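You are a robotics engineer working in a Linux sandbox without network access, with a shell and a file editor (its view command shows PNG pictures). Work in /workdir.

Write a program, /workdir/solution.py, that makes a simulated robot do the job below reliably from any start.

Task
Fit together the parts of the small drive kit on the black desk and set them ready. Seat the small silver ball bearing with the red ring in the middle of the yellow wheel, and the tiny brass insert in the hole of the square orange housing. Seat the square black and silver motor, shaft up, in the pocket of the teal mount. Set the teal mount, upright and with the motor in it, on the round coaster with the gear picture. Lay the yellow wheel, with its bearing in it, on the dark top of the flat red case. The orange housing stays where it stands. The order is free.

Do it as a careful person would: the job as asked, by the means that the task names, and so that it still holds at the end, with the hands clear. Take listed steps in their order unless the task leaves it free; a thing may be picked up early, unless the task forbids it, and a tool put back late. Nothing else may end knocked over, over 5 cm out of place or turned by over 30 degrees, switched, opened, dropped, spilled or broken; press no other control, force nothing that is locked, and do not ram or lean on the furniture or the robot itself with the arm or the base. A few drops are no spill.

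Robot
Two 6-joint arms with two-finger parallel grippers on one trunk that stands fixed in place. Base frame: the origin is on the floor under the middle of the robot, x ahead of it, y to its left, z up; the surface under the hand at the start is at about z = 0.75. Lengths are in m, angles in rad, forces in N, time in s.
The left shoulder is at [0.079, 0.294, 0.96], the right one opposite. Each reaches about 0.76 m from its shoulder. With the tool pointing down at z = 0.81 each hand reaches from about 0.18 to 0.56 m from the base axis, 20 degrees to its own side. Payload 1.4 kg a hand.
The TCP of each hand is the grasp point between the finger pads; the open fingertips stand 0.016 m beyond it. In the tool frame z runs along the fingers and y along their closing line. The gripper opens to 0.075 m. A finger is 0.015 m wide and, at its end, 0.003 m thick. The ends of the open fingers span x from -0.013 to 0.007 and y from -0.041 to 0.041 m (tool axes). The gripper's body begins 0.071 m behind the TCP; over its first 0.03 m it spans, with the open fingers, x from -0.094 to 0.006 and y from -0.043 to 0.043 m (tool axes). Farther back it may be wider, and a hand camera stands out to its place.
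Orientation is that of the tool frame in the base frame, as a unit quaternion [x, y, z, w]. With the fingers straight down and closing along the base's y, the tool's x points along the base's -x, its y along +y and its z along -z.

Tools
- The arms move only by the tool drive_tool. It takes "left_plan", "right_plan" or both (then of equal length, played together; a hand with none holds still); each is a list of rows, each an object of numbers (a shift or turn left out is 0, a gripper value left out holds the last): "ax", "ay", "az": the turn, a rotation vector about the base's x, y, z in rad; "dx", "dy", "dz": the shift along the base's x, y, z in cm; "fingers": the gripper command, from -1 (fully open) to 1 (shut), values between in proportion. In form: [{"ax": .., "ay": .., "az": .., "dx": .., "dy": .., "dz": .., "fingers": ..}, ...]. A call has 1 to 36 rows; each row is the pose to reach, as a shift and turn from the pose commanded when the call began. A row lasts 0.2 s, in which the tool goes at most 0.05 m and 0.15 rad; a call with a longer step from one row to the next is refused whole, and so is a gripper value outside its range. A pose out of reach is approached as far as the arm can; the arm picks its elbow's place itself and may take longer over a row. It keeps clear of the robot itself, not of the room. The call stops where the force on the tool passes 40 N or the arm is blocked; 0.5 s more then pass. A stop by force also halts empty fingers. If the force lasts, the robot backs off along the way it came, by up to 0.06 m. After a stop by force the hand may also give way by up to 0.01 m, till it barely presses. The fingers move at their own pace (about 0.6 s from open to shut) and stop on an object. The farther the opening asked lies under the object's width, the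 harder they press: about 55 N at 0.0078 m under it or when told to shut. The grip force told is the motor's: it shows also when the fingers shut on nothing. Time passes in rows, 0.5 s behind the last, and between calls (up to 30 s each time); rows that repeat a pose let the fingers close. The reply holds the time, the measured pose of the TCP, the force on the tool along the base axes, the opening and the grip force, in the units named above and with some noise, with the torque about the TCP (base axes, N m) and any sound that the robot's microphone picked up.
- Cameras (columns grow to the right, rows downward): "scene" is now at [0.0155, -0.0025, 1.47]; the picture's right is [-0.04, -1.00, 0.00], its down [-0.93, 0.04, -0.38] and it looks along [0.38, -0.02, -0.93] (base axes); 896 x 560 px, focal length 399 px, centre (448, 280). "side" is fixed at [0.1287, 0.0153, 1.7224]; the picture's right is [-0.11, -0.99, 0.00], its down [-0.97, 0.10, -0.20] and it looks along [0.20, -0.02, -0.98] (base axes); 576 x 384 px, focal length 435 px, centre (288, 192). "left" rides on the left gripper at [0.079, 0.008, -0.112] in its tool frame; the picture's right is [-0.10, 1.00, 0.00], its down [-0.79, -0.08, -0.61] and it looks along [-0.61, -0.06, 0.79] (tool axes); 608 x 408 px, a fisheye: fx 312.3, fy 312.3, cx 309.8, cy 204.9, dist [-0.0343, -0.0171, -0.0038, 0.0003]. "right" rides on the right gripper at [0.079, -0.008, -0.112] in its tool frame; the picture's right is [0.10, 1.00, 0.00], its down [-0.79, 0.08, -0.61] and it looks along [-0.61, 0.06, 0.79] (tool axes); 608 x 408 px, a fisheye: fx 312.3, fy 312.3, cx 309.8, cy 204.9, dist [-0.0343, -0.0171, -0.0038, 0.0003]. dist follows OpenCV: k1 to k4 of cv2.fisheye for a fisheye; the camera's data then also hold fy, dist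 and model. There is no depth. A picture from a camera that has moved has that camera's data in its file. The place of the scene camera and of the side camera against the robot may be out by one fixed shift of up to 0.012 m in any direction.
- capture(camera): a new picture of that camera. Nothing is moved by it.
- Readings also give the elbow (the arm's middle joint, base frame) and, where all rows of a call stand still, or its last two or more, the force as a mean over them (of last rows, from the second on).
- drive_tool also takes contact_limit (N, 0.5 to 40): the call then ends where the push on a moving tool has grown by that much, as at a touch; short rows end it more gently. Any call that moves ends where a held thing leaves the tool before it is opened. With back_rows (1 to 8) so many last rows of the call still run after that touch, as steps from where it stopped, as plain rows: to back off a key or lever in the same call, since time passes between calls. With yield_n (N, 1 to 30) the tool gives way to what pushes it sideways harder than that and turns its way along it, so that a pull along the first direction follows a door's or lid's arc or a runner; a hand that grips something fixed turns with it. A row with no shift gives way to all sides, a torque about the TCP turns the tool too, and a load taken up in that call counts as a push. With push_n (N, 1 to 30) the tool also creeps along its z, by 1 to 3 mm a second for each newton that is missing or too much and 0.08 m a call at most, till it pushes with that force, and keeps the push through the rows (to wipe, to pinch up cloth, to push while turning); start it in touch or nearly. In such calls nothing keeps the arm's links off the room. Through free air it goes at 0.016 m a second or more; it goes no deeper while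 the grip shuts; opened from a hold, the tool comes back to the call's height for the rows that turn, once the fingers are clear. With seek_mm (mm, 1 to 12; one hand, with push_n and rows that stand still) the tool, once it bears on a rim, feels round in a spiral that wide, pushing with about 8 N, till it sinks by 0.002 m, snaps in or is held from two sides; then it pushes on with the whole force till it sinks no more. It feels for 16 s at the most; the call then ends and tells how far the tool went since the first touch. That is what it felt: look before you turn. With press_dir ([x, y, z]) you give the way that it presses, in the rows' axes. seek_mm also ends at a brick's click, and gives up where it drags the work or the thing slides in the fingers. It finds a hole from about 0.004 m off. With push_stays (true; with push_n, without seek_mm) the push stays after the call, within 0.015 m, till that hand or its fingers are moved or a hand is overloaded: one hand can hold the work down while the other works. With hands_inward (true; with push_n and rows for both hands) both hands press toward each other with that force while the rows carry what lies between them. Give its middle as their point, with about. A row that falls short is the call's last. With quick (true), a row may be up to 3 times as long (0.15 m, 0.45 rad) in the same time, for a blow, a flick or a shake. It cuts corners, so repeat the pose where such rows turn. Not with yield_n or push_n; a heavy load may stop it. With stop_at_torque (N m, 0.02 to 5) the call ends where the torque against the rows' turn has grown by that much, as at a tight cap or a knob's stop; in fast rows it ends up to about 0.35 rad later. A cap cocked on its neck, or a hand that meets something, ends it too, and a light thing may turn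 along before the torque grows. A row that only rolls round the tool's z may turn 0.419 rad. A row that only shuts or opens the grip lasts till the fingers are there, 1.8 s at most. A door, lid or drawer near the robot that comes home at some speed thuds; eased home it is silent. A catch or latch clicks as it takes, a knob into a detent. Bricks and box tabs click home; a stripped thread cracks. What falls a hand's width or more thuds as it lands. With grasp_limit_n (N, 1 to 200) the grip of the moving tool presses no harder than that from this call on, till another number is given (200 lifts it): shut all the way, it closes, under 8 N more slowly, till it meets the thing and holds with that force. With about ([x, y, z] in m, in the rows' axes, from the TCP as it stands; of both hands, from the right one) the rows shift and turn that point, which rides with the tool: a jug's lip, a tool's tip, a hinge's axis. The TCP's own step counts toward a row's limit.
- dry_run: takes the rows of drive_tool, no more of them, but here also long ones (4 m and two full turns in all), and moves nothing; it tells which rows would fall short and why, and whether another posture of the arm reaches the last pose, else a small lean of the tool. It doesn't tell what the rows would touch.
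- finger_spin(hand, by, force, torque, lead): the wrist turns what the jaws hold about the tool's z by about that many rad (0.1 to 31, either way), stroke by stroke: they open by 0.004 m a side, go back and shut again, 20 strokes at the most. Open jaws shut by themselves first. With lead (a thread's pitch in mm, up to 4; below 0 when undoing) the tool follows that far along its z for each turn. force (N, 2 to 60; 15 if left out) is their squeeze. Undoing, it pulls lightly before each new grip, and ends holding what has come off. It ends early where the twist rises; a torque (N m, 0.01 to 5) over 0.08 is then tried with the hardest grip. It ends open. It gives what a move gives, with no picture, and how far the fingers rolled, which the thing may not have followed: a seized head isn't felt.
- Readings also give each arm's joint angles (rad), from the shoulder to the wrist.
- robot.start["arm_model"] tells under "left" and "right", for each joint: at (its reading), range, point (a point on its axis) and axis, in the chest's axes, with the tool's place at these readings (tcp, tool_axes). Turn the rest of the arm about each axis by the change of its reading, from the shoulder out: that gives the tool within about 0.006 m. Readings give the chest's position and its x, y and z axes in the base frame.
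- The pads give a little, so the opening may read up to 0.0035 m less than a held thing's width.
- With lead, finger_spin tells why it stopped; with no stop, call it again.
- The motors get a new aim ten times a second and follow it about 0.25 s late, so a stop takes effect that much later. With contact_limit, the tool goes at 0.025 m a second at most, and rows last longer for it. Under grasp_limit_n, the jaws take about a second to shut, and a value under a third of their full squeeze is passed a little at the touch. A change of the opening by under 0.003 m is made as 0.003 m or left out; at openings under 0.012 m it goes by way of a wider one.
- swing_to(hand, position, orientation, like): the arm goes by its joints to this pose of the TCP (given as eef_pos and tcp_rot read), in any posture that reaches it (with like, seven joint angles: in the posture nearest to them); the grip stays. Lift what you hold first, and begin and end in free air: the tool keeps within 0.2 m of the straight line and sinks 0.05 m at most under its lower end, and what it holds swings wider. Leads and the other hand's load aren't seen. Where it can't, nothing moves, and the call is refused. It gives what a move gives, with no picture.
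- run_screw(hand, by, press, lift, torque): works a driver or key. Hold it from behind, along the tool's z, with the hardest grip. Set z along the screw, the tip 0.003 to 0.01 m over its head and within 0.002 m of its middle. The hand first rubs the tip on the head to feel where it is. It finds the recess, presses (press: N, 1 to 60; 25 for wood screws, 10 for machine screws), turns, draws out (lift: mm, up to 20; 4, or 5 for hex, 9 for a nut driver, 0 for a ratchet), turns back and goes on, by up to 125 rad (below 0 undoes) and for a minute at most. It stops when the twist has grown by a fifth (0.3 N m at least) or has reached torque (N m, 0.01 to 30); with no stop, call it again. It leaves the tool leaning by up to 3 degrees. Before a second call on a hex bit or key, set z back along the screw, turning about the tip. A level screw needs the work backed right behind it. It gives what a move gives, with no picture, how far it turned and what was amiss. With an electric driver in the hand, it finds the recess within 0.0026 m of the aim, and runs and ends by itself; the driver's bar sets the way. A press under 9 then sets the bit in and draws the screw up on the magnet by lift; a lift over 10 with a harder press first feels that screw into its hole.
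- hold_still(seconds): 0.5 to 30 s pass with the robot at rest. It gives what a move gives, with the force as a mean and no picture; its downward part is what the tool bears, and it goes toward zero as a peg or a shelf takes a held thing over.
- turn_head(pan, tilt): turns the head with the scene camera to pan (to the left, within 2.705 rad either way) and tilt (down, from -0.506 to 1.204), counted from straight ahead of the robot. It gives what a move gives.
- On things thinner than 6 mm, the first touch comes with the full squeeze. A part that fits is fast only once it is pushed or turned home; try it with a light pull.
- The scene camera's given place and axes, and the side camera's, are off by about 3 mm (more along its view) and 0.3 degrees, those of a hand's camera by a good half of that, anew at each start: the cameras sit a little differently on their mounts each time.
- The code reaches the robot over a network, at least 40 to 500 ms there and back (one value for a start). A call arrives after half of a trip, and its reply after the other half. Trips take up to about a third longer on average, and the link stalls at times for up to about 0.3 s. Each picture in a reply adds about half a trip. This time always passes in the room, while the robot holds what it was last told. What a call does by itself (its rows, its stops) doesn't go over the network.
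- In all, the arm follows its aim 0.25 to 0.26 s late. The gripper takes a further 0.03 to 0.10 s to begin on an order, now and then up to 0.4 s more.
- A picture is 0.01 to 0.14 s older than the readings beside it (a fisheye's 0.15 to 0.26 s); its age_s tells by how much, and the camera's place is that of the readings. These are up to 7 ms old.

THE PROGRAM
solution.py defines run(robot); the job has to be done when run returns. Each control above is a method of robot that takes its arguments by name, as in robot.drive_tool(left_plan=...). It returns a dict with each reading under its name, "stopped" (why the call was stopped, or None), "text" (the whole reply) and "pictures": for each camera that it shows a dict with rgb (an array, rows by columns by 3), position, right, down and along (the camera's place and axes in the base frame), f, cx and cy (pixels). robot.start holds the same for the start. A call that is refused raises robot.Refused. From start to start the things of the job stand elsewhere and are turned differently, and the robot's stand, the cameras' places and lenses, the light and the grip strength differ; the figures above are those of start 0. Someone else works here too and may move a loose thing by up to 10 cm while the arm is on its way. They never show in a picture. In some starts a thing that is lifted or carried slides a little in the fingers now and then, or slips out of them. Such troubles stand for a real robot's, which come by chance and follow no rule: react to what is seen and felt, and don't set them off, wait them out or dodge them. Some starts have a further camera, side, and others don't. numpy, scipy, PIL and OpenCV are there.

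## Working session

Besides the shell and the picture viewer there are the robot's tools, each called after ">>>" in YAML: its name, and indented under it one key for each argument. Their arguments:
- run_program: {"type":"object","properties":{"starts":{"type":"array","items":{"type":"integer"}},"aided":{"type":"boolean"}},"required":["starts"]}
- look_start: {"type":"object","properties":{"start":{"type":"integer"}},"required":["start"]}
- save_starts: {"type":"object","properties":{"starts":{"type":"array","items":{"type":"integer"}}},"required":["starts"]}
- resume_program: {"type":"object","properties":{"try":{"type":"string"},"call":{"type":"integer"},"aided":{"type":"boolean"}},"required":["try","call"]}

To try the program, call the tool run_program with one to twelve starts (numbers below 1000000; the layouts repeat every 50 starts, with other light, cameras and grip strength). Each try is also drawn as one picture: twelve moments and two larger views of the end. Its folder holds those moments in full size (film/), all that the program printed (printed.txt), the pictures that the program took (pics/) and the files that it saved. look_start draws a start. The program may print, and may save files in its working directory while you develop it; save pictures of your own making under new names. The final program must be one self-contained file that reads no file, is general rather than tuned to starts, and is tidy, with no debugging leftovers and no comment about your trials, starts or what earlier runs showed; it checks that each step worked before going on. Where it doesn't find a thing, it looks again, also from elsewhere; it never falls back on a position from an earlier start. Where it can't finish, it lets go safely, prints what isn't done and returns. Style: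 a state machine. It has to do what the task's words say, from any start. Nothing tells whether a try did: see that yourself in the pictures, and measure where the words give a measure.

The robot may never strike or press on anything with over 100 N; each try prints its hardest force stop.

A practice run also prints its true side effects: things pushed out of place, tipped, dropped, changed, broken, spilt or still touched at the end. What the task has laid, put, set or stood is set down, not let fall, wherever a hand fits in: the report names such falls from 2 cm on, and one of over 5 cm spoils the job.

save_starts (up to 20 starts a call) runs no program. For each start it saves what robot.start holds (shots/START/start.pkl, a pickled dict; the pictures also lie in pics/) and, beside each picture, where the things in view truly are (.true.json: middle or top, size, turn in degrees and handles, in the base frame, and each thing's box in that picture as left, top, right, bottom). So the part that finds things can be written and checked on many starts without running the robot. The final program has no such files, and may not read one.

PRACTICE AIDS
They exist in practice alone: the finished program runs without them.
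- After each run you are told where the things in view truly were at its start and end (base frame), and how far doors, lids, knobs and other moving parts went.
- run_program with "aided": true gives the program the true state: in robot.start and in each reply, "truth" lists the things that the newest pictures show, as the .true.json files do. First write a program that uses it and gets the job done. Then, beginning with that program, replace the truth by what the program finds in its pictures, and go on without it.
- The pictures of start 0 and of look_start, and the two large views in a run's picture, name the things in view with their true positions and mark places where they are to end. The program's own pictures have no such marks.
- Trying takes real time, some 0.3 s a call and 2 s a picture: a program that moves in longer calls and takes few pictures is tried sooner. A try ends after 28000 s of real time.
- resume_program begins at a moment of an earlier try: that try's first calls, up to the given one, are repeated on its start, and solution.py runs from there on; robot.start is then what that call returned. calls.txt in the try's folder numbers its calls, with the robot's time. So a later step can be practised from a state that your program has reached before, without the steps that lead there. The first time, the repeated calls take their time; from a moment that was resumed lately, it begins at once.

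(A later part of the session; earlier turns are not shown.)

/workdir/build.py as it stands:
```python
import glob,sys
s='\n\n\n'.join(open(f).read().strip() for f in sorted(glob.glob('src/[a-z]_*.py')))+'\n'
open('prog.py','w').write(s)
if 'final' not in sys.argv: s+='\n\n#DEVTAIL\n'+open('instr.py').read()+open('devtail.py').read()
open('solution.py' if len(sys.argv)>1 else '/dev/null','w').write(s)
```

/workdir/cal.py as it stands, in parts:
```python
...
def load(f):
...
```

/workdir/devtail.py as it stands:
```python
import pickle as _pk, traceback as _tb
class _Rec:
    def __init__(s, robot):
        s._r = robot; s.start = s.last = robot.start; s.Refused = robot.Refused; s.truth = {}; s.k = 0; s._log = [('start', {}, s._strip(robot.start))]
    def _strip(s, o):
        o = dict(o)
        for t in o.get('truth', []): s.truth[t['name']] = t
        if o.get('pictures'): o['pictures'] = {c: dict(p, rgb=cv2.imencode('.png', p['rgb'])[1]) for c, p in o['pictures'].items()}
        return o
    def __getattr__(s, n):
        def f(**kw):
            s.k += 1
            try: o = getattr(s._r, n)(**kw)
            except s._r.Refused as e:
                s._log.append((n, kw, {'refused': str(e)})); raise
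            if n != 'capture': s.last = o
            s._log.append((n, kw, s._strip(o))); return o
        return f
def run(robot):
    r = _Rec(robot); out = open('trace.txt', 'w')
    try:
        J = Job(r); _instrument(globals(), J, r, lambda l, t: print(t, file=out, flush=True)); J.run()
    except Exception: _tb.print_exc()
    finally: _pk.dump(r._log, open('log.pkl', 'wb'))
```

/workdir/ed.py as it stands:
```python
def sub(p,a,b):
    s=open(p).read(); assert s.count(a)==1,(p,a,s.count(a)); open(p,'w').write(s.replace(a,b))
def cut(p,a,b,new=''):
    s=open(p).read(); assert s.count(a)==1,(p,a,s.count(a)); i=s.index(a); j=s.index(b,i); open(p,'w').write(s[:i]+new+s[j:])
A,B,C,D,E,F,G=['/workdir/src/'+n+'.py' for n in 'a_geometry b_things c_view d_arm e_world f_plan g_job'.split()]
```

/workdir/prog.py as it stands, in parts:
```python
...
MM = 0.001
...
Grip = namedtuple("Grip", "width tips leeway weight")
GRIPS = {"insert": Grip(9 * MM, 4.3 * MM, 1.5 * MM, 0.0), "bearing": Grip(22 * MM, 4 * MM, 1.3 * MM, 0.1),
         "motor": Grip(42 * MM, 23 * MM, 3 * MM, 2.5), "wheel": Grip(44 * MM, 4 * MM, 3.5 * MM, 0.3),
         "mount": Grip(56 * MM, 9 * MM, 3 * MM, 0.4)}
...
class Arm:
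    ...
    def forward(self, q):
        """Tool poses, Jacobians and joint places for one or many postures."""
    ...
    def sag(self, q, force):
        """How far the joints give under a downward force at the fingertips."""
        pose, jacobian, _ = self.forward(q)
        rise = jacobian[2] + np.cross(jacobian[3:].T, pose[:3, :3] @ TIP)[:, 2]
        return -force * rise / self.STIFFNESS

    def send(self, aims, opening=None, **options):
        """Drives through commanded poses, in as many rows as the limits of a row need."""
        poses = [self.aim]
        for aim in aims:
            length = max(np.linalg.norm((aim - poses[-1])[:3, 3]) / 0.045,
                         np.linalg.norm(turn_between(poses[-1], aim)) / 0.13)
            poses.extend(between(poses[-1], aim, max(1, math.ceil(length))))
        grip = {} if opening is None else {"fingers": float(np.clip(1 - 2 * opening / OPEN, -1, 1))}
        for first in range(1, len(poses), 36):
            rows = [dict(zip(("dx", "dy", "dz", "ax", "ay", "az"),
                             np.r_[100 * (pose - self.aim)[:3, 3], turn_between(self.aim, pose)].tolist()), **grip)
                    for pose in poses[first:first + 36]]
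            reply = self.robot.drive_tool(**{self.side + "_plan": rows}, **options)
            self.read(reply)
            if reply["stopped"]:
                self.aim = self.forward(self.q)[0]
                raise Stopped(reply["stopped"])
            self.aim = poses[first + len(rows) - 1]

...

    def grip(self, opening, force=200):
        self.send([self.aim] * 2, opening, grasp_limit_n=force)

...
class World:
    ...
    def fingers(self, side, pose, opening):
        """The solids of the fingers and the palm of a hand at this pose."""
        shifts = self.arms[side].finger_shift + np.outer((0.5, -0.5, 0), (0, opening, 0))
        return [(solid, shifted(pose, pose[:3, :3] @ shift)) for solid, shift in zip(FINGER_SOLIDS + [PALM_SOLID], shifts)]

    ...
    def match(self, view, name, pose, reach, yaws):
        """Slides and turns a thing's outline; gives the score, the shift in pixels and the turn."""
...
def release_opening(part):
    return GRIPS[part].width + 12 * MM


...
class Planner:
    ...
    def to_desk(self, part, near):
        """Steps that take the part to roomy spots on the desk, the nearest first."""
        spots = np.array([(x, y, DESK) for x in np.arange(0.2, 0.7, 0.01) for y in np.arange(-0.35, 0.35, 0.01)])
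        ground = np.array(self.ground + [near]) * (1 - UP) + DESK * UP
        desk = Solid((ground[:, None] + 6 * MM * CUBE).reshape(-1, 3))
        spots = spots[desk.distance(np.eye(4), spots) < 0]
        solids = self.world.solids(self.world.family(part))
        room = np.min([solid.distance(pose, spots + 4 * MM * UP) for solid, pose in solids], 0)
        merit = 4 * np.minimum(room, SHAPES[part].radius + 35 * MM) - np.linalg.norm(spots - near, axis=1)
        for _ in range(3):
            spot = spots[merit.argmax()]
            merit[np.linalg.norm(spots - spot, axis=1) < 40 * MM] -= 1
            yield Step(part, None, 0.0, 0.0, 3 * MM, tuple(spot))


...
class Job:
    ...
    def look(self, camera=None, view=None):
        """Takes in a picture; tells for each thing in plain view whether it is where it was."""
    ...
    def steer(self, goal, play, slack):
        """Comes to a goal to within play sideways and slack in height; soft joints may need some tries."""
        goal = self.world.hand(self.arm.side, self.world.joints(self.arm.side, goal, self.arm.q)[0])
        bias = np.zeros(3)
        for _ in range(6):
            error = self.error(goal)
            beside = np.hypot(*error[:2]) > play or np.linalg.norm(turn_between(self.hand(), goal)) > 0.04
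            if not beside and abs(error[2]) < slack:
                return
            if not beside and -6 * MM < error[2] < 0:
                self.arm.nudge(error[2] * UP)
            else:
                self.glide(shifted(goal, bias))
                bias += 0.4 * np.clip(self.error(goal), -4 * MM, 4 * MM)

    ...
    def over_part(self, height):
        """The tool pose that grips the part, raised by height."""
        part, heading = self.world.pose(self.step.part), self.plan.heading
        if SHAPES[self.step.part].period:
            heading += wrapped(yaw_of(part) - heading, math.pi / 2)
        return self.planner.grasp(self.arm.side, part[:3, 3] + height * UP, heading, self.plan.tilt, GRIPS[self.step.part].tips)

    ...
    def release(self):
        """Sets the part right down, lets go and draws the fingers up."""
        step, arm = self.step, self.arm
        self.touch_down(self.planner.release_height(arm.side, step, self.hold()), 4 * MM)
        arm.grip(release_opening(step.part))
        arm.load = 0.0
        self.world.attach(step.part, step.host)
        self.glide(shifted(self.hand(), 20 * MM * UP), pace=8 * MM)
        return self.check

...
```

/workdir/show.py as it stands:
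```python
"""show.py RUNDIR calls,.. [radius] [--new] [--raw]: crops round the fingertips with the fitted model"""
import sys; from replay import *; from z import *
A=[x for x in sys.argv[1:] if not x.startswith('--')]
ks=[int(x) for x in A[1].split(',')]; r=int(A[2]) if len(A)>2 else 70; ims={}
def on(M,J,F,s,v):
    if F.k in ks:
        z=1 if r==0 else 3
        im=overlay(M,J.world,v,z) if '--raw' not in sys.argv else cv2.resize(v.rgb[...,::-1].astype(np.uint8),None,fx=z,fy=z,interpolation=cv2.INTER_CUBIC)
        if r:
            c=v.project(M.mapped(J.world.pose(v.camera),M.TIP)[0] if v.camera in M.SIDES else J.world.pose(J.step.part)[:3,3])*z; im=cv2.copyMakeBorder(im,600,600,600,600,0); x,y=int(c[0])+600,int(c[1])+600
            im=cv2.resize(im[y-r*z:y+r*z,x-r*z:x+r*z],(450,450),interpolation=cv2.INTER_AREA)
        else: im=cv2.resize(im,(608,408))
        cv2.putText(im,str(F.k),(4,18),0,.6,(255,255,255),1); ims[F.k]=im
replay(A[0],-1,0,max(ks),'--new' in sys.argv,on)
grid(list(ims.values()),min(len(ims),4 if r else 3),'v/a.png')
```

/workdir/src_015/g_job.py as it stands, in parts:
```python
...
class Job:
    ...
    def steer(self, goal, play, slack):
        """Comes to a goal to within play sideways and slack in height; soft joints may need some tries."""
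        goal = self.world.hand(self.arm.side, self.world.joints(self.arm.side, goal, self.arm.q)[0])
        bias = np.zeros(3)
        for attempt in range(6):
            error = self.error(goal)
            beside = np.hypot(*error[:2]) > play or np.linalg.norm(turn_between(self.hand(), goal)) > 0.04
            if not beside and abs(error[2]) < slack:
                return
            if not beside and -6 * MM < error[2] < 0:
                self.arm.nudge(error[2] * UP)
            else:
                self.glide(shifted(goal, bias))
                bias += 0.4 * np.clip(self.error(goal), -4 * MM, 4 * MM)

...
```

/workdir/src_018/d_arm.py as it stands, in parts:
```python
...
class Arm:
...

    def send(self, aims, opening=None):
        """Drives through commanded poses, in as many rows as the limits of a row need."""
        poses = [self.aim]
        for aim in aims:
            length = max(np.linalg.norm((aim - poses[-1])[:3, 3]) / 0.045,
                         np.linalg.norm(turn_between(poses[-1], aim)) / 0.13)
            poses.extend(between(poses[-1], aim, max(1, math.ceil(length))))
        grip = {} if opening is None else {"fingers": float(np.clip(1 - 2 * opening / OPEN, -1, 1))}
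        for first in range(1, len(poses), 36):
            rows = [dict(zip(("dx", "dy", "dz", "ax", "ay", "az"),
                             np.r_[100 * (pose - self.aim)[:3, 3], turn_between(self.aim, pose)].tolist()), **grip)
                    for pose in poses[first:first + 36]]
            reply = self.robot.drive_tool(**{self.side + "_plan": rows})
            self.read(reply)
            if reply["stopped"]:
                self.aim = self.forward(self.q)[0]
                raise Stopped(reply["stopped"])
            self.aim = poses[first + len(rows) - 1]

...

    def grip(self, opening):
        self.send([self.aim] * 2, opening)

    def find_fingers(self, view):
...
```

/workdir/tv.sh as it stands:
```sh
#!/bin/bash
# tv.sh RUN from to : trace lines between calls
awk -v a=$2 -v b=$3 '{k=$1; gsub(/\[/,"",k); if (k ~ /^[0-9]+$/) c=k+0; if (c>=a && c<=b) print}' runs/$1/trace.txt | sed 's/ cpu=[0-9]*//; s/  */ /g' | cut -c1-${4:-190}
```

```bash
cd /workdir && cat > j7.py <<'E'
import pickle,glob,sys,numpy as np
np.set_printoptions(precision=1,suppress=True,linewidth=200)
for f in sorted(glob.glob(f'runs/{sys.argv[1]}_*/x7.pkl')):
    R=pickle.load(open(f,'rb'))
    for key in dict.fromkeys((r[0],r[1]) for r in R):
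        print(f,key,'lead',np.mean([r[5] for r in R if r[:2]==key],0))
        for v in sorted(set(r[2] for r in R)):
            x=[r for r in R if r[:2]==key and r[2]==v]
            print('  ',v,'dz',np.array([r[3][2] for r in x]),'xy',np.array([np.hypot(*r[3][:2]) for r in x]).mean().round(1),'2nd dz',np.array([r[6][2] for r in x]))
E
python j7.py 022
```

```text
runs/022_start15/x7.pkl ('left', 0.4) lead [ 0.3 12.8  6.1 -5.   0.5  0.8]
   A dz [ 0.  -0.4 -0.6 -0.2 -1.7  0.1 -1.3 -2.9] xy 0.7 2nd dz [-0.5 -1.3 -0.1 -0.8 -0.2 -0.1 -0.1 -0.1]
   B dz [ 0.4 -0.7 -0.2  0.5 -1.2  0.5 -1.5  0.8] xy 1.1 2nd dz [ 0.1  0.3 -0.1  0.1  1.   0.2  0.1 -0.4]
   C dz [-3.  -0.4 -1.4 -3.5 -0.4 -1.6 -0.1 -0.8] xy 0.9 2nd dz [-0.2 -0.1 -1.  -0.2 -0.7 -1.1 -0.  -0.2]
   D dz [ 0.9 -0.8  0.3  0.3  0.1  0.4  0.2 -0.2] xy 0.5 2nd dz [-0.1 -0.   0.1  0.  -0.  -0.9  0.1  0. ]
runs/022_start15/x7.pkl ('left', 0.54) lead [ 0.2 12.8  6.1 -5.4 -0.6 -1. ]
   A dz [-1.8 -0.5 -2.3 -0.8 -0.1 -1.6 -0.1 -3.9] xy 0.5 2nd dz [-0.7 -1.1 -0.5 -1.4 -0.  -1.3 -3.5  0. ]
   B dz [ 0.4  0.8 -0.3 -0.7  0.3  0.7 -2.  -1.3] xy 0.7 2nd dz [ 0.5 -0.  -0.   0.3  0.1 -0.3  0.1 -0.1]
   C dz [-3.3  0.   0.1 -0.3 -1.3  0.1 -2.2 -0. ] xy 0.5 2nd dz [-0.5 -0.8  0.  -0.5 -0.1 -0.1 -0.1  0. ]
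   D dz [0.6 1.  1.4 0.2 1.6 0.5 0.3 0.5] xy 0.7 2nd dz [-1.4 -0.1  0.1 -0.5  0.2  0.8  0.1 -0.2]
runs/022_start15/x7.pkl ('right', 0.45) lead [ 0.1 12.1  5.7 -4.2  0.2 -1.4]
   A dz [-2.5 -1.7 -1.1 -3.3 -0.2 -2.9 -0.3 -0.8] xy 0.9 2nd dz [-0.8 -0.4 -0.1 -0.4 -3.1 -0.1 -0.  -0.3]
   B dz [ 0.4  0.5 -1.   0.2 -0.2 -1.3  0.3 -0.2] xy 0.7 2nd dz [ 0.9 -0.2  1.1  0.   0.   0.1  0.  -0. ]
   C dz [-2.2  0.  -0.4 -1.8 -0.8 -0.2 -0.3 -1.6] xy 0.5 2nd dz [-0.6 -0.1 -0.2 -0.1 -0.7 -0.8 -0.1 -0.1]
   D dz [ 0.1  0.2  0.5 -0.1 -0.4 -0.4  0.4  0.5] xy 0.5 2nd dz [ 0.1 -0.   0.   0.  -0.1  0.2 -0.5 -0. ]
runs/022_start33/x7.pkl ('left', 0.4) lead [ 0.2 12.3  6.4 -4.9  0.7  0.4]
   A dz [-0.5 -0.2 -0.1 -2.5 -0.2 -1.4  0.  -1.7] xy 0.4 2nd dz [-2.2 -0.1 -0.4 -2.2 -2.8  0.  -0.1 -0.7]
   B dz [ 0.  -0.9 -0.3  0.2  0.2 -0.6  0.2 -0.1] xy 0.8 2nd dz [-0.   0.  -0.4  0.1 -0.   0.   0.1  0.1]
   C dz [-0.2 -0.2 -2.2 -0.3 -0.1  0.  -1.5 -1.5] xy 0.5 2nd dz [-0.3 -0.7 -0.1 -0.1 -0.4 -0.9 -1.  -0.2]
   D dz [ 0.3  0.3  0.4 -0.4 -0.3  0.3  0.2  0.6] xy 0.7 2nd dz [-0.1  0.  -0.  -0.  -0.6 -0.  -0.   0. ]
runs/022_start33/x7.pkl ('left', 0.54) lead [ 0.6 12.7  6.4 -5.6 -0.6  0.6]
   A dz [-4.  -1.2 -0.2 -2.3 -4.   0.  -0.4 -0.3] xy 0.6 2nd dz [-0.1 -1.1 -2.3 -3.2 -0.4 -0.1 -0.1 -0.1]
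   B dz [-1.6  0.2  0.1  0.8  0.   0.1  0.5 -1.2] xy 0.7 2nd dz [ 0.2  0.  -0.4  0.9 -0.   1.5  0.1  0.1]
   C dz [-4.6 -0.3 -1.7 -1.1 -0.3 -1.3 -1.4  0. ] xy 0.8 2nd dz [-0.4 -2.4 -2.7 -0.5 -0.7 -0.9 -0.4  0. ]
   D dz [ 0.2 -1.   0.5  0.2  0.7  0.1  0.1  0.3] xy 0.8 2nd dz [-0.   0.1  0.   0.1  0.   0.7 -0.2 -0. ]
runs/022_start33/x7.pkl ('right', 0.45) lead [ 0.6 13.1  6.1 -4.7 -0.1 -0.7]
   A dz [-2.4 -1.6 -0.3 -1.9 -0.4 -0.7 -2.2 -2.8] xy 0.8 2nd dz [-0.8 -1.2 -0.  -0.  -0.1  0.  -0.9  0. ]
   B dz [ 0.3 -0.3  1.1 -0.3 -0.3 -0.6 -0.4  0.3] xy 0.6 2nd dz [ 0.  -0.1  0.1  0.  -0.1  0.4 -0.   0.6]
   C dz [-0.5 -0.5 -3.3 -1.7 -2.  -2.2 -2.7 -0.2] xy 0.7 2nd dz [-1.7 -0.1 -0.1 -1.5  0.  -0.1 -0.5 -0.1]
   D dz [ 0.6  0.4 -0.   0.2  0.3 -0.   0.3  0.2] xy 0.6 2nd dz [ 0.   0.1 -0.  -0.  -0.   0.1  0.  -0.2]
```

```bash
cd /workdir
python - <<'E'
from ed import *
sub(D,'''    def send(self, aims, opening=None, **options):''','''    def send(self, aims, opening=None):''')
sub(D,''', **options)''',''')''')
sub(D,'''    def grip(self, opening, force=200):
        self.send([self.aim] * 2, opening, grasp_limit_n=force)''','''    def grip(self, opening):
        """Moves the fingers. The joints are commanded to where they stand, since under strain they creep."""
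        self.send([self.forward(self.q - self.sag(self.q, self.load))[0]] * 2, opening)''')
sub(B,'''Grip(9 * MM, 4.3 * MM, 1.5 * MM, 0.0), "bearing": Grip(22 * MM, 4 * MM, 1.3 * MM, 0.1)''','''Grip(9 * MM, 3.4 * MM, 1.3 * MM, 0.0), "bearing": Grip(22 * MM, 3.1 * MM, 1.1 * MM, 0.1)''')
sub(G,'''        for _ in range(3):
            self.steer(self.over_part(0), 1.5 * MM, 0.9 * MM)
            self.look()
            if np.linalg.norm(self.error(self.over_part(0)) * [1, 1, 1.5]) < 2.4 * MM:
                break''','''        leeway = GRIPS[self.step.part].leeway
        for _ in range(4):
            self.steer(self.over_part(0), 1.5 * MM, 0.6 * leeway)
            self.look()
            error = self.error(self.over_part(0))
            if np.hypot(*error[:2]) < 2 * MM and abs(error[2]) < 0.8 * leeway:
                break''')
sub(G,'''        arm.grip(release_opening(step.part))
        arm.load = 0.0
''','''        arm.load = 0.0
        arm.grip(release_opening(step.part))
''')
sub(G,'''        for _ in range(6):
            error = self.error(goal)''','''        for attempt in range(6):
            error = self.error(goal)''')
sub(G,'''if not beside and -6 * MM < error[2] < 0:''','''if attempt and not beside and -6 * MM < error[2] < 0:''')
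E
python build.py dev; ./tv.sh 019_start36 15 64 170 | grep -v search; ./tv.sh 019_start32 168 196 170
```

```text
 15 scene coa mou whe hou cas mot bea ins
[15 t=30] choose insert
[15 t=30] approach insert left tilt 38 head 0 cost 0.86 -> housing
 16 follow n15 err [0.5 -1.3 1.1] went [336.8 -366.2 -126.7] F[-5.5 3.4 0.1] w 74.8
 17 left cas ins | tip-p [2.8 -0.9 96.0] fs [1.4 -0.1 -1.8]
 18 grip [29.0] went [1.7 -0.7 0.8] F[-3.9 2.6 -0.1] w 28.9
 19 follow n6 err [0.7 -1.9 1.4] went [-0.7 -0.3 -53.1] F[-1.3 0.2 2.2] w 28.9
 20 left cas ins | tip-p [3.5 -1.8 44.6] fs [1.4 -0.1 -1.8]
 21 follow n4 err [0.8 0.8 1.5] went [0.3 2.7 -23.7] F[4.6 -3.8 1.1] w 28.9
 24 left cas ins | tip-p [1.9 -0.1 19.6] fs [1.4 -0.1 -1.8]
[24 t=44] close_in insert
 25 follow n3 err [-1.9 0.4 -2.3] went [-0.7 0.5 -14.3] F[-3.0 1.4 2.0] w 28.9
 26 follow n3 err [0.8 0.1 -1.7] went [3.5 -0.5 1.6] F[-0.8 0.4 -1.0] w 28.9
 27 follow n3 err [-0.8 -1.3 -1.1] went [-2.2 -1.4 0.8] F[-1.4 2.3 -2.0] w 28.9
 28 follow n3 err [0.1 -0.3 -0.7] went [1.1 1.6 0.4] F[1.3 -0.4 -1.1] w 28.9
 29 left cas ins | tip-p [3.3 0.6 7.8] fs [1.4 -0.1 -1.8]
[29 t=50] grasp insert
 30 grip [0.0] went [0.1 0.3 -1.2] F[5.6 -3.1 -0.7] w 7.8
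 31 left cas | p-h [290.7 -68.0 0.2] lean [-0.0 0.0] in [8.0 -0.0 19.5] w 7.8 TRUE [291.9 -65.4 0.5]
 32 follow n5 err [1.3 0.8 -2.7] went [1.3 0.8 11.3] F[0.5 -0.6 -1.9] w 7.8
[32 t=54] carry insert
 33 left cas | p-h [291.5 -69.2 11.4] lean [-0.1 0.1] in [7.8 -0.0 19.8] w 7.8 TRUE [292.6 -66.8 11.5]
 34 scene coa mou whe hou mot bea
 35 follow n4 err [-0.7 0.6 -2.6] went [-0.6 0.6 23.6] F[-1.7 0.9 -2.4] w 7.8
 36 follow n33 err [2.1 -1.2 4.7] went [-291.1 56.6 9.8] F[2.3 -1.2 -1.2] w 7.8
[36 t=64] align insert
 37 left coa mou whe hou cas bea | p-h [4.6 4.3 43.9] lean [-0.2 -0.6] in [8.1 0.0 19.3] w 7.8 TRUE [3.4 3.8 44.5]
 38 follow n4 err [-3.2 0.9 -0.4] went [-9.3 2.6 -12.6] F[-0.3 -1.6 0.6] w 7.8
 39 left coa mou whe hou cas bea | p-h [-2.2 -3.4 31.1] lean [0.3 0.5] in [8.1 0.0 19.3] w 7.8 TRUE [-3.3 -3.8 31.5]
 40 follow n3 err [1.3 1.0 0.3] went [5.4 0.8 -1.4] F[0.3 -0.4 1.3] w 7.8
 41 left coa mou whe hou cas bea | p-h [-0.4 1.8 29.9] lean [-0.1 0.0] in [8.1 -0.0 19.3] w 7.8 TRUE [-1.2 1.9 30.5]
[41 t=68] lower insert
 42 follow n5 err [-0.3 1.0 1.1] went [-1.7 -0.2 -6.8] F[-0.6 0.9 3.9] w 7.8
 43 nudge [-0.0 -0.0 -2.5] went [3.1 -2.6 -0.4] F[-0.1 1.8 4.3] w 7.8
 44 left coa mou whe hou cas bea | p-h [-0.2 1.3 23.0] lean [-0.7 -0.4] in [8.1 -0.0 19.4] w 7.8 TRUE [-2.6 1.5 23.5]
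 45 follow n3 err [1.5 -0.9 2.7] went [1.5 -0.9 12.8] F[-0.5 0.4 -2.7] w 7.8
[45 t=74] align insert
 46 left coa mou whe hou cas bea | p-h [-0.6 2.0 35.9] lean [-1.2 -0.5] in [8.9 0.1 18.0] w 7.8 TRUE [-1.2 1.9 35.5]
 47 follow n3 err [-2.6 2.2 -2.4] went [-4.3 0.5 -8.7] F[-1.3 2.2 0.8] w 7.8
 48 left coa mou whe hou cas bea | p-h [-3.5 -1.3 27.0] lean [0.4 0.3] in [8.9 0.1 18.0] w 7.8 TRUE [-3.2 -1.6 26.5]
 49 follow n3 err [0.7 -0.8 1.3] went [3.2 -3.4 3.6] F[0.2 0.6 -1.9] w 7.8
 50 left coa mou whe hou cas bea | p-h [0.5 -0.3 30.6] lean [-0.1 0.0] in [8.9 0.1 18.0] w 7.8 TRUE [0.9 -0.5 30.5]
 51 follow n3 err [-0.7 0.3 -1.1] went [-1.0 0.7 -3.9] F[-0.1 0.2 2.3] w 7.8
 52 left coa mou whe hou cas bea | p-h [-0.3 -1.0 27.0] lean [0.1 -0.0] in [8.9 0.1 18.0] w 7.8 TRUE [-0.5 -0.9 26.5]
[52 t=80] lower insert
 53 follow n4 err [-0.1 0.5 -1.7] went [0.6 0.5 -6.7] F[0.6 0.1 2.3] w 7.8
 54 left coa mou whe hou cas bea | p-h [-0.3 -1.0 20.4] lean [0.2 -0.1] in [8.9 0.1 18.0] w 7.8 TRUE [-0.5 -0.9 20.5]
[54 t=82] release insert
 55 nudge [-0.0 -0.0 -2.5] went [2.1 -1.7 -0.2] F[-0.9 0.1 3.5] w 7.8
 56 grip [21.0] went [0.2 0.2 -0.2] F[-0.7 -0.4 2.0] w 20.8
 57 follow n5 err [1.2 -1.1 2.6] went [1.1 -1.1 22.8] F[0.3 0.5 -1.9] w 20.8
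[57 t=86] check insert
 58 left coa mou hou ins cas bea | p-h [2.7 -0.2 18.6] lean [1.2 -0.1] tip-p [3.4 2.7 29.9] TRUE [1.4 0.4 19.5]
 59 follow n5 err [1.7 -1.9 1.8] went [1.5 -1.8 46.0] F[-0.8 0.1 -2.2] w 20.8
 60 follow n13 err [-1.5 -0.1 -1.2] went [-8.8 -49.7 1.2] F[-1.6 2.9 -0.4] w 75.1
 61 left coa mou hou ins cas bea | p-h [1.1 0.2 19.4] lean [1.1 0.0] tip-p [53.9 -24.0 70.0] TRUE [1.3 0.6 19.5]
[61 t=92] survey insert
 62 follow n3 err [0.9 -0.8 0.2] went [0.9 -0.8 4.6] F[0.9 0.8 -2.6] w 75.1
 63 follow n18 err [-0.3 1.9 1.2] went [-45.3 361.6 123.1] F[3.8 0.5 1.9] w 75.1
 64 scene coa mou whe hou !INS cas mot bea
[64 t=99] choose insert
[64 t=99] approach bearing left tilt 0 head 30 cost 0.20 -> wheel
 168 right coa mou mot hou | tip-p [3.8 -0.9 11.0] fs [-0.9 0.8 1.6]
[168 t=296] grasp mount
 169 grip [0.0] went [-0.6 0.8 -0.6] F[-0.9 -1.8 1.5] w 55.1
 170 right coa hou mou mot | p-h [-181.2 -21.9 -0.3] lean [0.4 0.4] yaw -5.4 in [9.2 -0.3 24.3] w 55.1 TRUE [-180.8 -21.6 0.5]
 171 follow n5 err [-2.8 -2.6 -3.5] went [-2.9 -2.6 10.6] F[1.5 3.1 -7.4] w 55.1
[171 t=302] carry mount
 172 right coa hou cas !MOT | p-h [-184.7 -24.3 9.5] lean [1.0 1.0] yaw -5.3 in [9.2 -0.3 24.3] w 55.1 TRUE [-184.6 -23.5 9.5]
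 173 scene hou ins cas whe !BEA
 174 follow n3 err [-1.4 -1.1 -1.6] went [-1.5 -1.2 10.9] F[0.4 -0.8 -5.8] w 55.1
 175 follow STOPPED stopped in row 10 (right hand): the held thing left the tool; the commanded pose is now the measured one
[175 t=308] recover mount
[175 t=308] seek mount
 176 grip [75.0] went [-0.3 0.2 0.1] F[-0.1 0.1 0.1] w 75.0
 177 follow n6 err [-0.7 -1.1 -4.0] went [-0.9 -1.3 42.2] F[-0.9 -0.1 -2.1] w 75.0
 178 grip [75.0] went [0.3 0.3 1.2] F[1.0 0.9 -2.0] w 75.0
 179 right coa cas
 search mount 0.04 [390.9 123.0 750.0] true [403.0 -25.0 762.0]
 180 follow n9 err [-0.2 0.3 1.0] went [31.6 -26.5 4.4] F[-5.5 -3.0 -1.0] w 75.0
 181 right coa hou ins cas whe
 search mount 0.44 [406.5 -25.3 750.0] true [403.0 -25.0 762.0]
 search mount 0.05 [593.3 46.0 758.0] true [403.0 -25.0 762.0]
[181 t=318] survey mount
 182 follow n15 err [-0.2 -1.8 2.2] went [-237.7 -369.0 125.0] F[2.3 -1.8 0.8] w 75.0
 183 scene coa hou ins cas whe !BEA
 search mount 0.65 [406.5 -22.6 750.0] true [403.0 -25.0 762.0]
 search mount 0.04 [605.6 55.1 758.0] true [403.0 -25.0 762.0]
 183 scene coa mou mot hou ins cas whe !BEA
[183 t=324] choose mount
[183 t=324] check motor
 184 follow n16 err [2.4 2.0 0.4] went [198.1 390.7 -126.4] F[-1.9 -1.6 0.2] w 75.0
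 185 right coa mou mot cas whe | p-h [1.2 0.3 5.6] lean [0.1 -0.9] yaw 0.3 tip-p [37.1 0.1 85.9] TRUE [2.0 -1.0 5.0]
 186 follow n16 err [-1.6 0.1 0.1] went [-6.9 35.1 -0.2] F[-7.9 -4.0 -0.3] w 75.0
 187 right coa mou mot hou ins cas | p-h [0.7 -2.2 5.0] lean [-0.0 0.2] yaw -0.0 tip-p [44.4 -15.3 85.7] TRUE [-0.2 -2.2 5.0]
[187 t=336] survey motor
 188 follow n16 err [-0.4 0.7 1.2] went [-192.4 -422.5 126.8] F[3.5 -1.5 1.6] w 75.0
 189 scene coa mou mot hou ins cas whe !BEA
[189 t=342] choose motor
[189 t=342] approach mount right tilt 25 head 3 cost 0.76 -> coaster
 190 follow n17 err [0.9 -0.1 -0.7] went [164.4 387.2 -124.2] F[-3.5 -4.2 0.2] w 75.0
 191 right coa mou mot cas | tip-p [3.8 0.2 94.2] fs [-0.9 0.8 1.6]
 192 grip [75.0] went [0.1 0.1 0.0] F[-3.2 -3.5 -0.1] w 75.0
 193 follow n5 err [-0.7 0.5 1.0] went [-0.8 0.3 -36.1] F[0.0 0.2 2.8] w 75.0
 194 right coa mou mot | tip-p [3.2 0.4 58.1] fs [-0.9 0.8 1.6]
 195 follow n4 err [-0.7 1.0 -0.4] went [-0.2 0.6 -24.3] F[0.2 0.1 1.5] w 75.0
 196 right coa mou mot hou | tip-p [3.7 0.7 34.0] fs [-0.9 0.8 1.6]
[196 t=356] close_in mount
```

```bash
cd /workdir && export OMP_NUM_THREADS=1 OPENBLAS_NUM_THREADS=1 && timeout 500 python show.py runs/019_start32 168,170,172,179,181,183 0
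```

```text
(no output)
```

View /workdir/v/a.png

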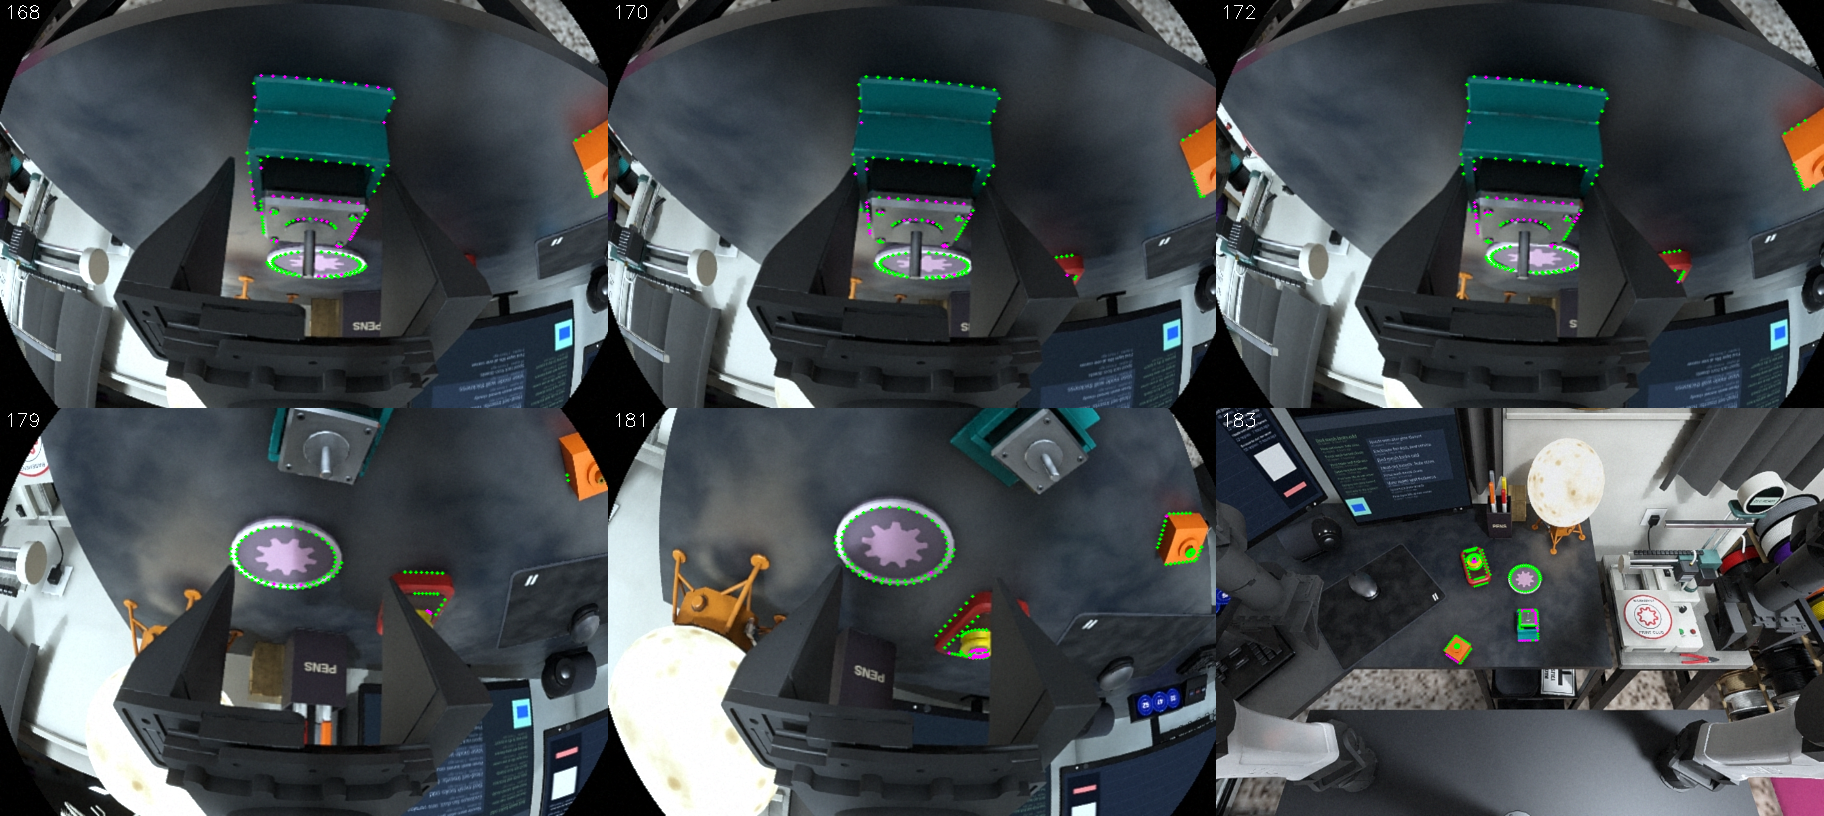

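```bash
cd /workdir && export OMP_NUM_THREADS=1 OPENBLAS_NUM_THREADS=1 && cat snap.py && cat > q3.py <<'E'
import glob,re,collections
n=collections.Counter(); ex=collections.defaultdict(list)
for d in sorted(glob.glob('runs/01[89]_start*/trace.txt')):
    part=None
    for l in open(d):
        m=re.match(r'\[.*\] (\w+) (\w+)',l)
        if m: part=m[2]
        if ' in [' in l:
            names=l.split('|')[0].split()[2:]; s='seen' if part[:3] in names else 'NOT' if '!'+part[:3].upper() in names else 'none'
            n[part,s]+=1
            if s!='seen': ex[part].append(d[5:-10].replace('_start','.')+':'+l.split()[0])
print(sorted(n.items()))
for p in ex: print(p,ex[p][:14])
E
python q3.py
```

```text
"""snap.py RUNDIR..: saves the filter state after every look"""
import sys,copy; from replay import *
def make(d):
    S=[]
    def on(M,J,F,s,v):
        W=J.world; k=F.k if F.log[F.k][2].get('pictures',{}).get(v.camera) is not None and F.log[F.k][0]=='capture' else None
        if k is None: return
        if S and S[-1]['k']==k: S.pop()
        S.append(dict(k=k,cam=v.camera,state=W.state.copy(),cov=W.covariance.astype(np.float64),local=copy.deepcopy(W.local),parent=dict(W.parent),
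            arms={n:(a.q.copy(),a.opening,a.finger_shift.copy()) for n,a in J.arms.items()},truth=dict(F.truth),seen=s,part=J.step.part if J.step else None))
    replay(d,-1,onlook=on); pickle.dump(S,open(d+'/snap.pkl','wb'))
def load(d,P):
    """yields snapshot, world, view with the module P"""
    F=Fake(d)
    for s in pickle.load(open(d+'/snap.pkl','rb')):
        def get(s=s):
            J=P.Job(F); W=J.world; W.state,W.covariance,W.local,W.parent=s['state'].copy(),s['cov'].copy(),copy.deepcopy(s['local']),dict(s['parent'])
            for n,a in J.arms.items(): a.q,a.opening,a.finger_shift=s['arms'][n]; W.last_look[n]=a.forward(a.q)[0]
            J.view=v=P.View(s['cam'],F.un(F.log[s['k']][2])['pictures'][s['cam']]); W.aim_camera(v); return J,W,v
        yield s,get
if __name__=='__main__':
    for d in sys.argv[1:]: make(d)
[(('bearing', 'seen'), 134), (('insert', 'none'), 63), (('insert', 'seen'), 71), (('motor', 'seen'), 117), (('mount', 'none'), 3), (('mount', 'seen'), 90), (('wheel', 'none'), 1), (('wheel', 'seen'), 96)]
insert ['018.13:18', '018.13:20', '018.15:28', '018.15:30', '018.18:24', '018.18:26', '018.18:32', '018.18:34', '018.18:36', '018.18:39', '018.20:15', '018.20:17', '018.21:22', '018.21:24']
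mount ['018.20:192', '019.32:172', '019.35:152']
wheel ['019.32:134']
```

```bash
cd /workdir && export OMP_NUM_THREADS=1 OPENBLAS_NUM_THREADS=1 && cat > q3.py <<'E'
import glob,re,collections,sys
for d in sorted(glob.glob(f'runs/{sys.argv[1]}_start*/trace.txt')):
    part=None; out=''
    for l in open(d):
        m=re.match(r'\[.*\] (\w+) (\w+)',l)
        if m: state,part=m[1],m[2]
        if m and state=='approach' and part=='insert': out+=f" t{l.split()[7]} "
        if ' in [' in l and part=='insert':
            names=l.split('|')[0].split()[2:]; out+=f" {l.split()[0]}{state[0]}{'+' if 'ins' in names else '-'}"
    print(d[5:-10],out)
E
python q3.py '01[89]'
```

```text
018_start13  t0  18g- 20c- 24a+ 26a+ 29l+
018_start15  t0  28g- 30c- 34a+ 36a+ 38a+ 41l+
018_start18  t38  24g- 26c- 32a- 34a- 36a- 39l-
018_start20  t0  15g- 17c- 21a+ 23a+ 25a+ 28l+
018_start21  t0  22g- 24c- 28a+ 30a+ 32a+ 36l+ 38a+ 40a+ 42a+ 44a+ 47l+
018_start24  t0  15g- 17c- 21a+ 23a+ 25a+ 28l+
018_start25  t0  16g- 18c- 22a+ 24a+ 26a+ 30l+ 32a+ 34l+
018_start26  t25  20g- 22c- 26a- 28a- 30a- 33l+
019_start27  t0  t0  31g- 33c- 37a+ 39a+ 41a+ 43a+ 45l+
019_start28  t15  18g- 20c- 24a- 26a+ 28a+ 32l+ 34a+ 36a+ 39l+
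019_start29  t0  15g- 17c- 21a+ 23a+ 25a+ 28l+
019_start30  t0  t0  30g- 32c- 36a+ 38a+ 40a+ 43l+
019_start31  t0  22g- 24c- 28a+ 30a+ 32a+ 36l+
019_start32  t0  17g- 19c- 23a- 25a+ 27a+ 30l+
019_start33  t38  t34 
019_start34  t0  18g- 20c- 24a+ 26a+ 28a+ 30a+ 34l+ 36a+ 38a+ 41l+
019_start35  t0  15g- 17c- 21a+ 23a+ 25a+ 28l+
019_start36  t38  t38  31g- 33c- 37a- 39a- 41a- 44l- 46a- 48a- 50a- 52a- 54l-
019_start37  t25  15g- 17c- 21a- 23a- 25a- 29a- 32l+
019_start38  t20  24g- 26c- 30a- 32a- 34a- 37l+
```

```bash
cd /workdir && export OMP_NUM_THREADS=1 OPENBLAS_NUM_THREADS=1 && (timeout 550 python snap.py runs/018_start1[58] runs/018_start2[16] runs/019_start2[8] & timeout 550 python snap.py runs/019_start3[3678] ; wait); cat sv.py; cat t11.py | head -30
```

```text
Not done: the insert is not in the housing.
The kit is fitted together and set ready.
The kit is fitted together and set ready.
The kit is fitted together and set ready.
The kit is fitted together and set ready.
The kit is fitted together and set ready.
The kit is fitted together and set ready.
The kit is fitted together and set ready.
The kit is fitted together and set ready.
"""sv.py THING radius_mm RUN:k,k ...: crops of a thing with the new model, from snapshots"""
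import sys; import prog as P; from snap import *; from z import *
n=sys.argv[1]; R=float(sys.argv[2]); ims=[]
for a in sys.argv[3:]:
    if a=='--raw': continue
    d,ks=a.split(':'); ks=list(map(int,ks.split(',')))
    for s,get in load('runs/'+d,P):
        if s['k'] not in ks: continue
        J,W,v=get(); seen=W.observe(v); p=W.pose(n); c=v.project(p[:3,3]+P.UP*P.SHAPES[n].top*.7); r=int(R*.001*v.scale(p[:3,3])); z=max(1,round(225/r))
        im=overlay(P,W,v,z) if '--raw' not in sys.argv else cv2.resize(v.rgb[...,::-1].astype(np.uint8),None,fx=z,fy=z,interpolation=cv2.INTER_CUBIC)
        im=cv2.copyMakeBorder(im,900,900,900,900,0); x,y=int(c[0]*z)+900,int(c[1]*z)+900
        im=cv2.resize(im[y-r*z:y+r*z,x-r*z:x+r*z],(400,400),interpolation=cv2.INTER_AREA); cv2.putText(im,f'{d[-7:]}:{s["k"]} {seen.get(n)}',(4,18),0,.6,(255,255,255),1); ims.append(im)
grid(ims,min(4,len(ims)),'v/a.png')
import sys,time; import prog as P; from snap import *
from collections import defaultdict
C=defaultdict(lambda:[0,0,0]); fp=[]
for d in sys.argv[1:]:
  for s,get in load(d,P):
    J,W,v=get(); [W.loosen(n,[.0004,.0004,0,0,0,.01]) for n in P.HOSTS if W.parent[n]==P.HOSTS[n]]; seen=W.observe(v)
    for n in W.known():
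        if n not in P.GRIPS or TN[n] not in s['truth']: continue
        pose=W.pose(n); T=np.array(s['truth'][TN[n]]['centre'])
        if np.hypot(*(T-pose[:3,3])[:2])>.02: continue
        dist=np.linalg.norm(v.eye-pose[:3,3]); el=np.degrees(np.arcsin((v.eye-pose[:3,3])[2]/dist))
        if s['cam']!='scene' and dist>.3: continue
        key=(n,'held' if W.parent[n] in P.SIDES else str(W.parent[n]),len(W.family(n)),'scene' if s['cam']=='scene' else 'steep' if el>38 else 'flat')
        C[key][{True:0,False:1,None:2}[seen.get(n)]]+=1
        if seen.get(n) is False and s['cam']!='scene' : fp.append(f'{n[:3]}{d[-1]}:{s["k"]}({el:.0f})')
for k in sorted(C): print(k,C[k])
print(' '.join(fp))
```

```bash
cd /workdir && export OMP_NUM_THREADS=1 OPENBLAS_NUM_THREADS=1 && timeout 300 python sv.py insert 16 018_start18:26,36,39 019_start36:33,41,54 018_start26:22,30 019_start37:17,29 018_start21:24,32
```

```text
(no output)
```

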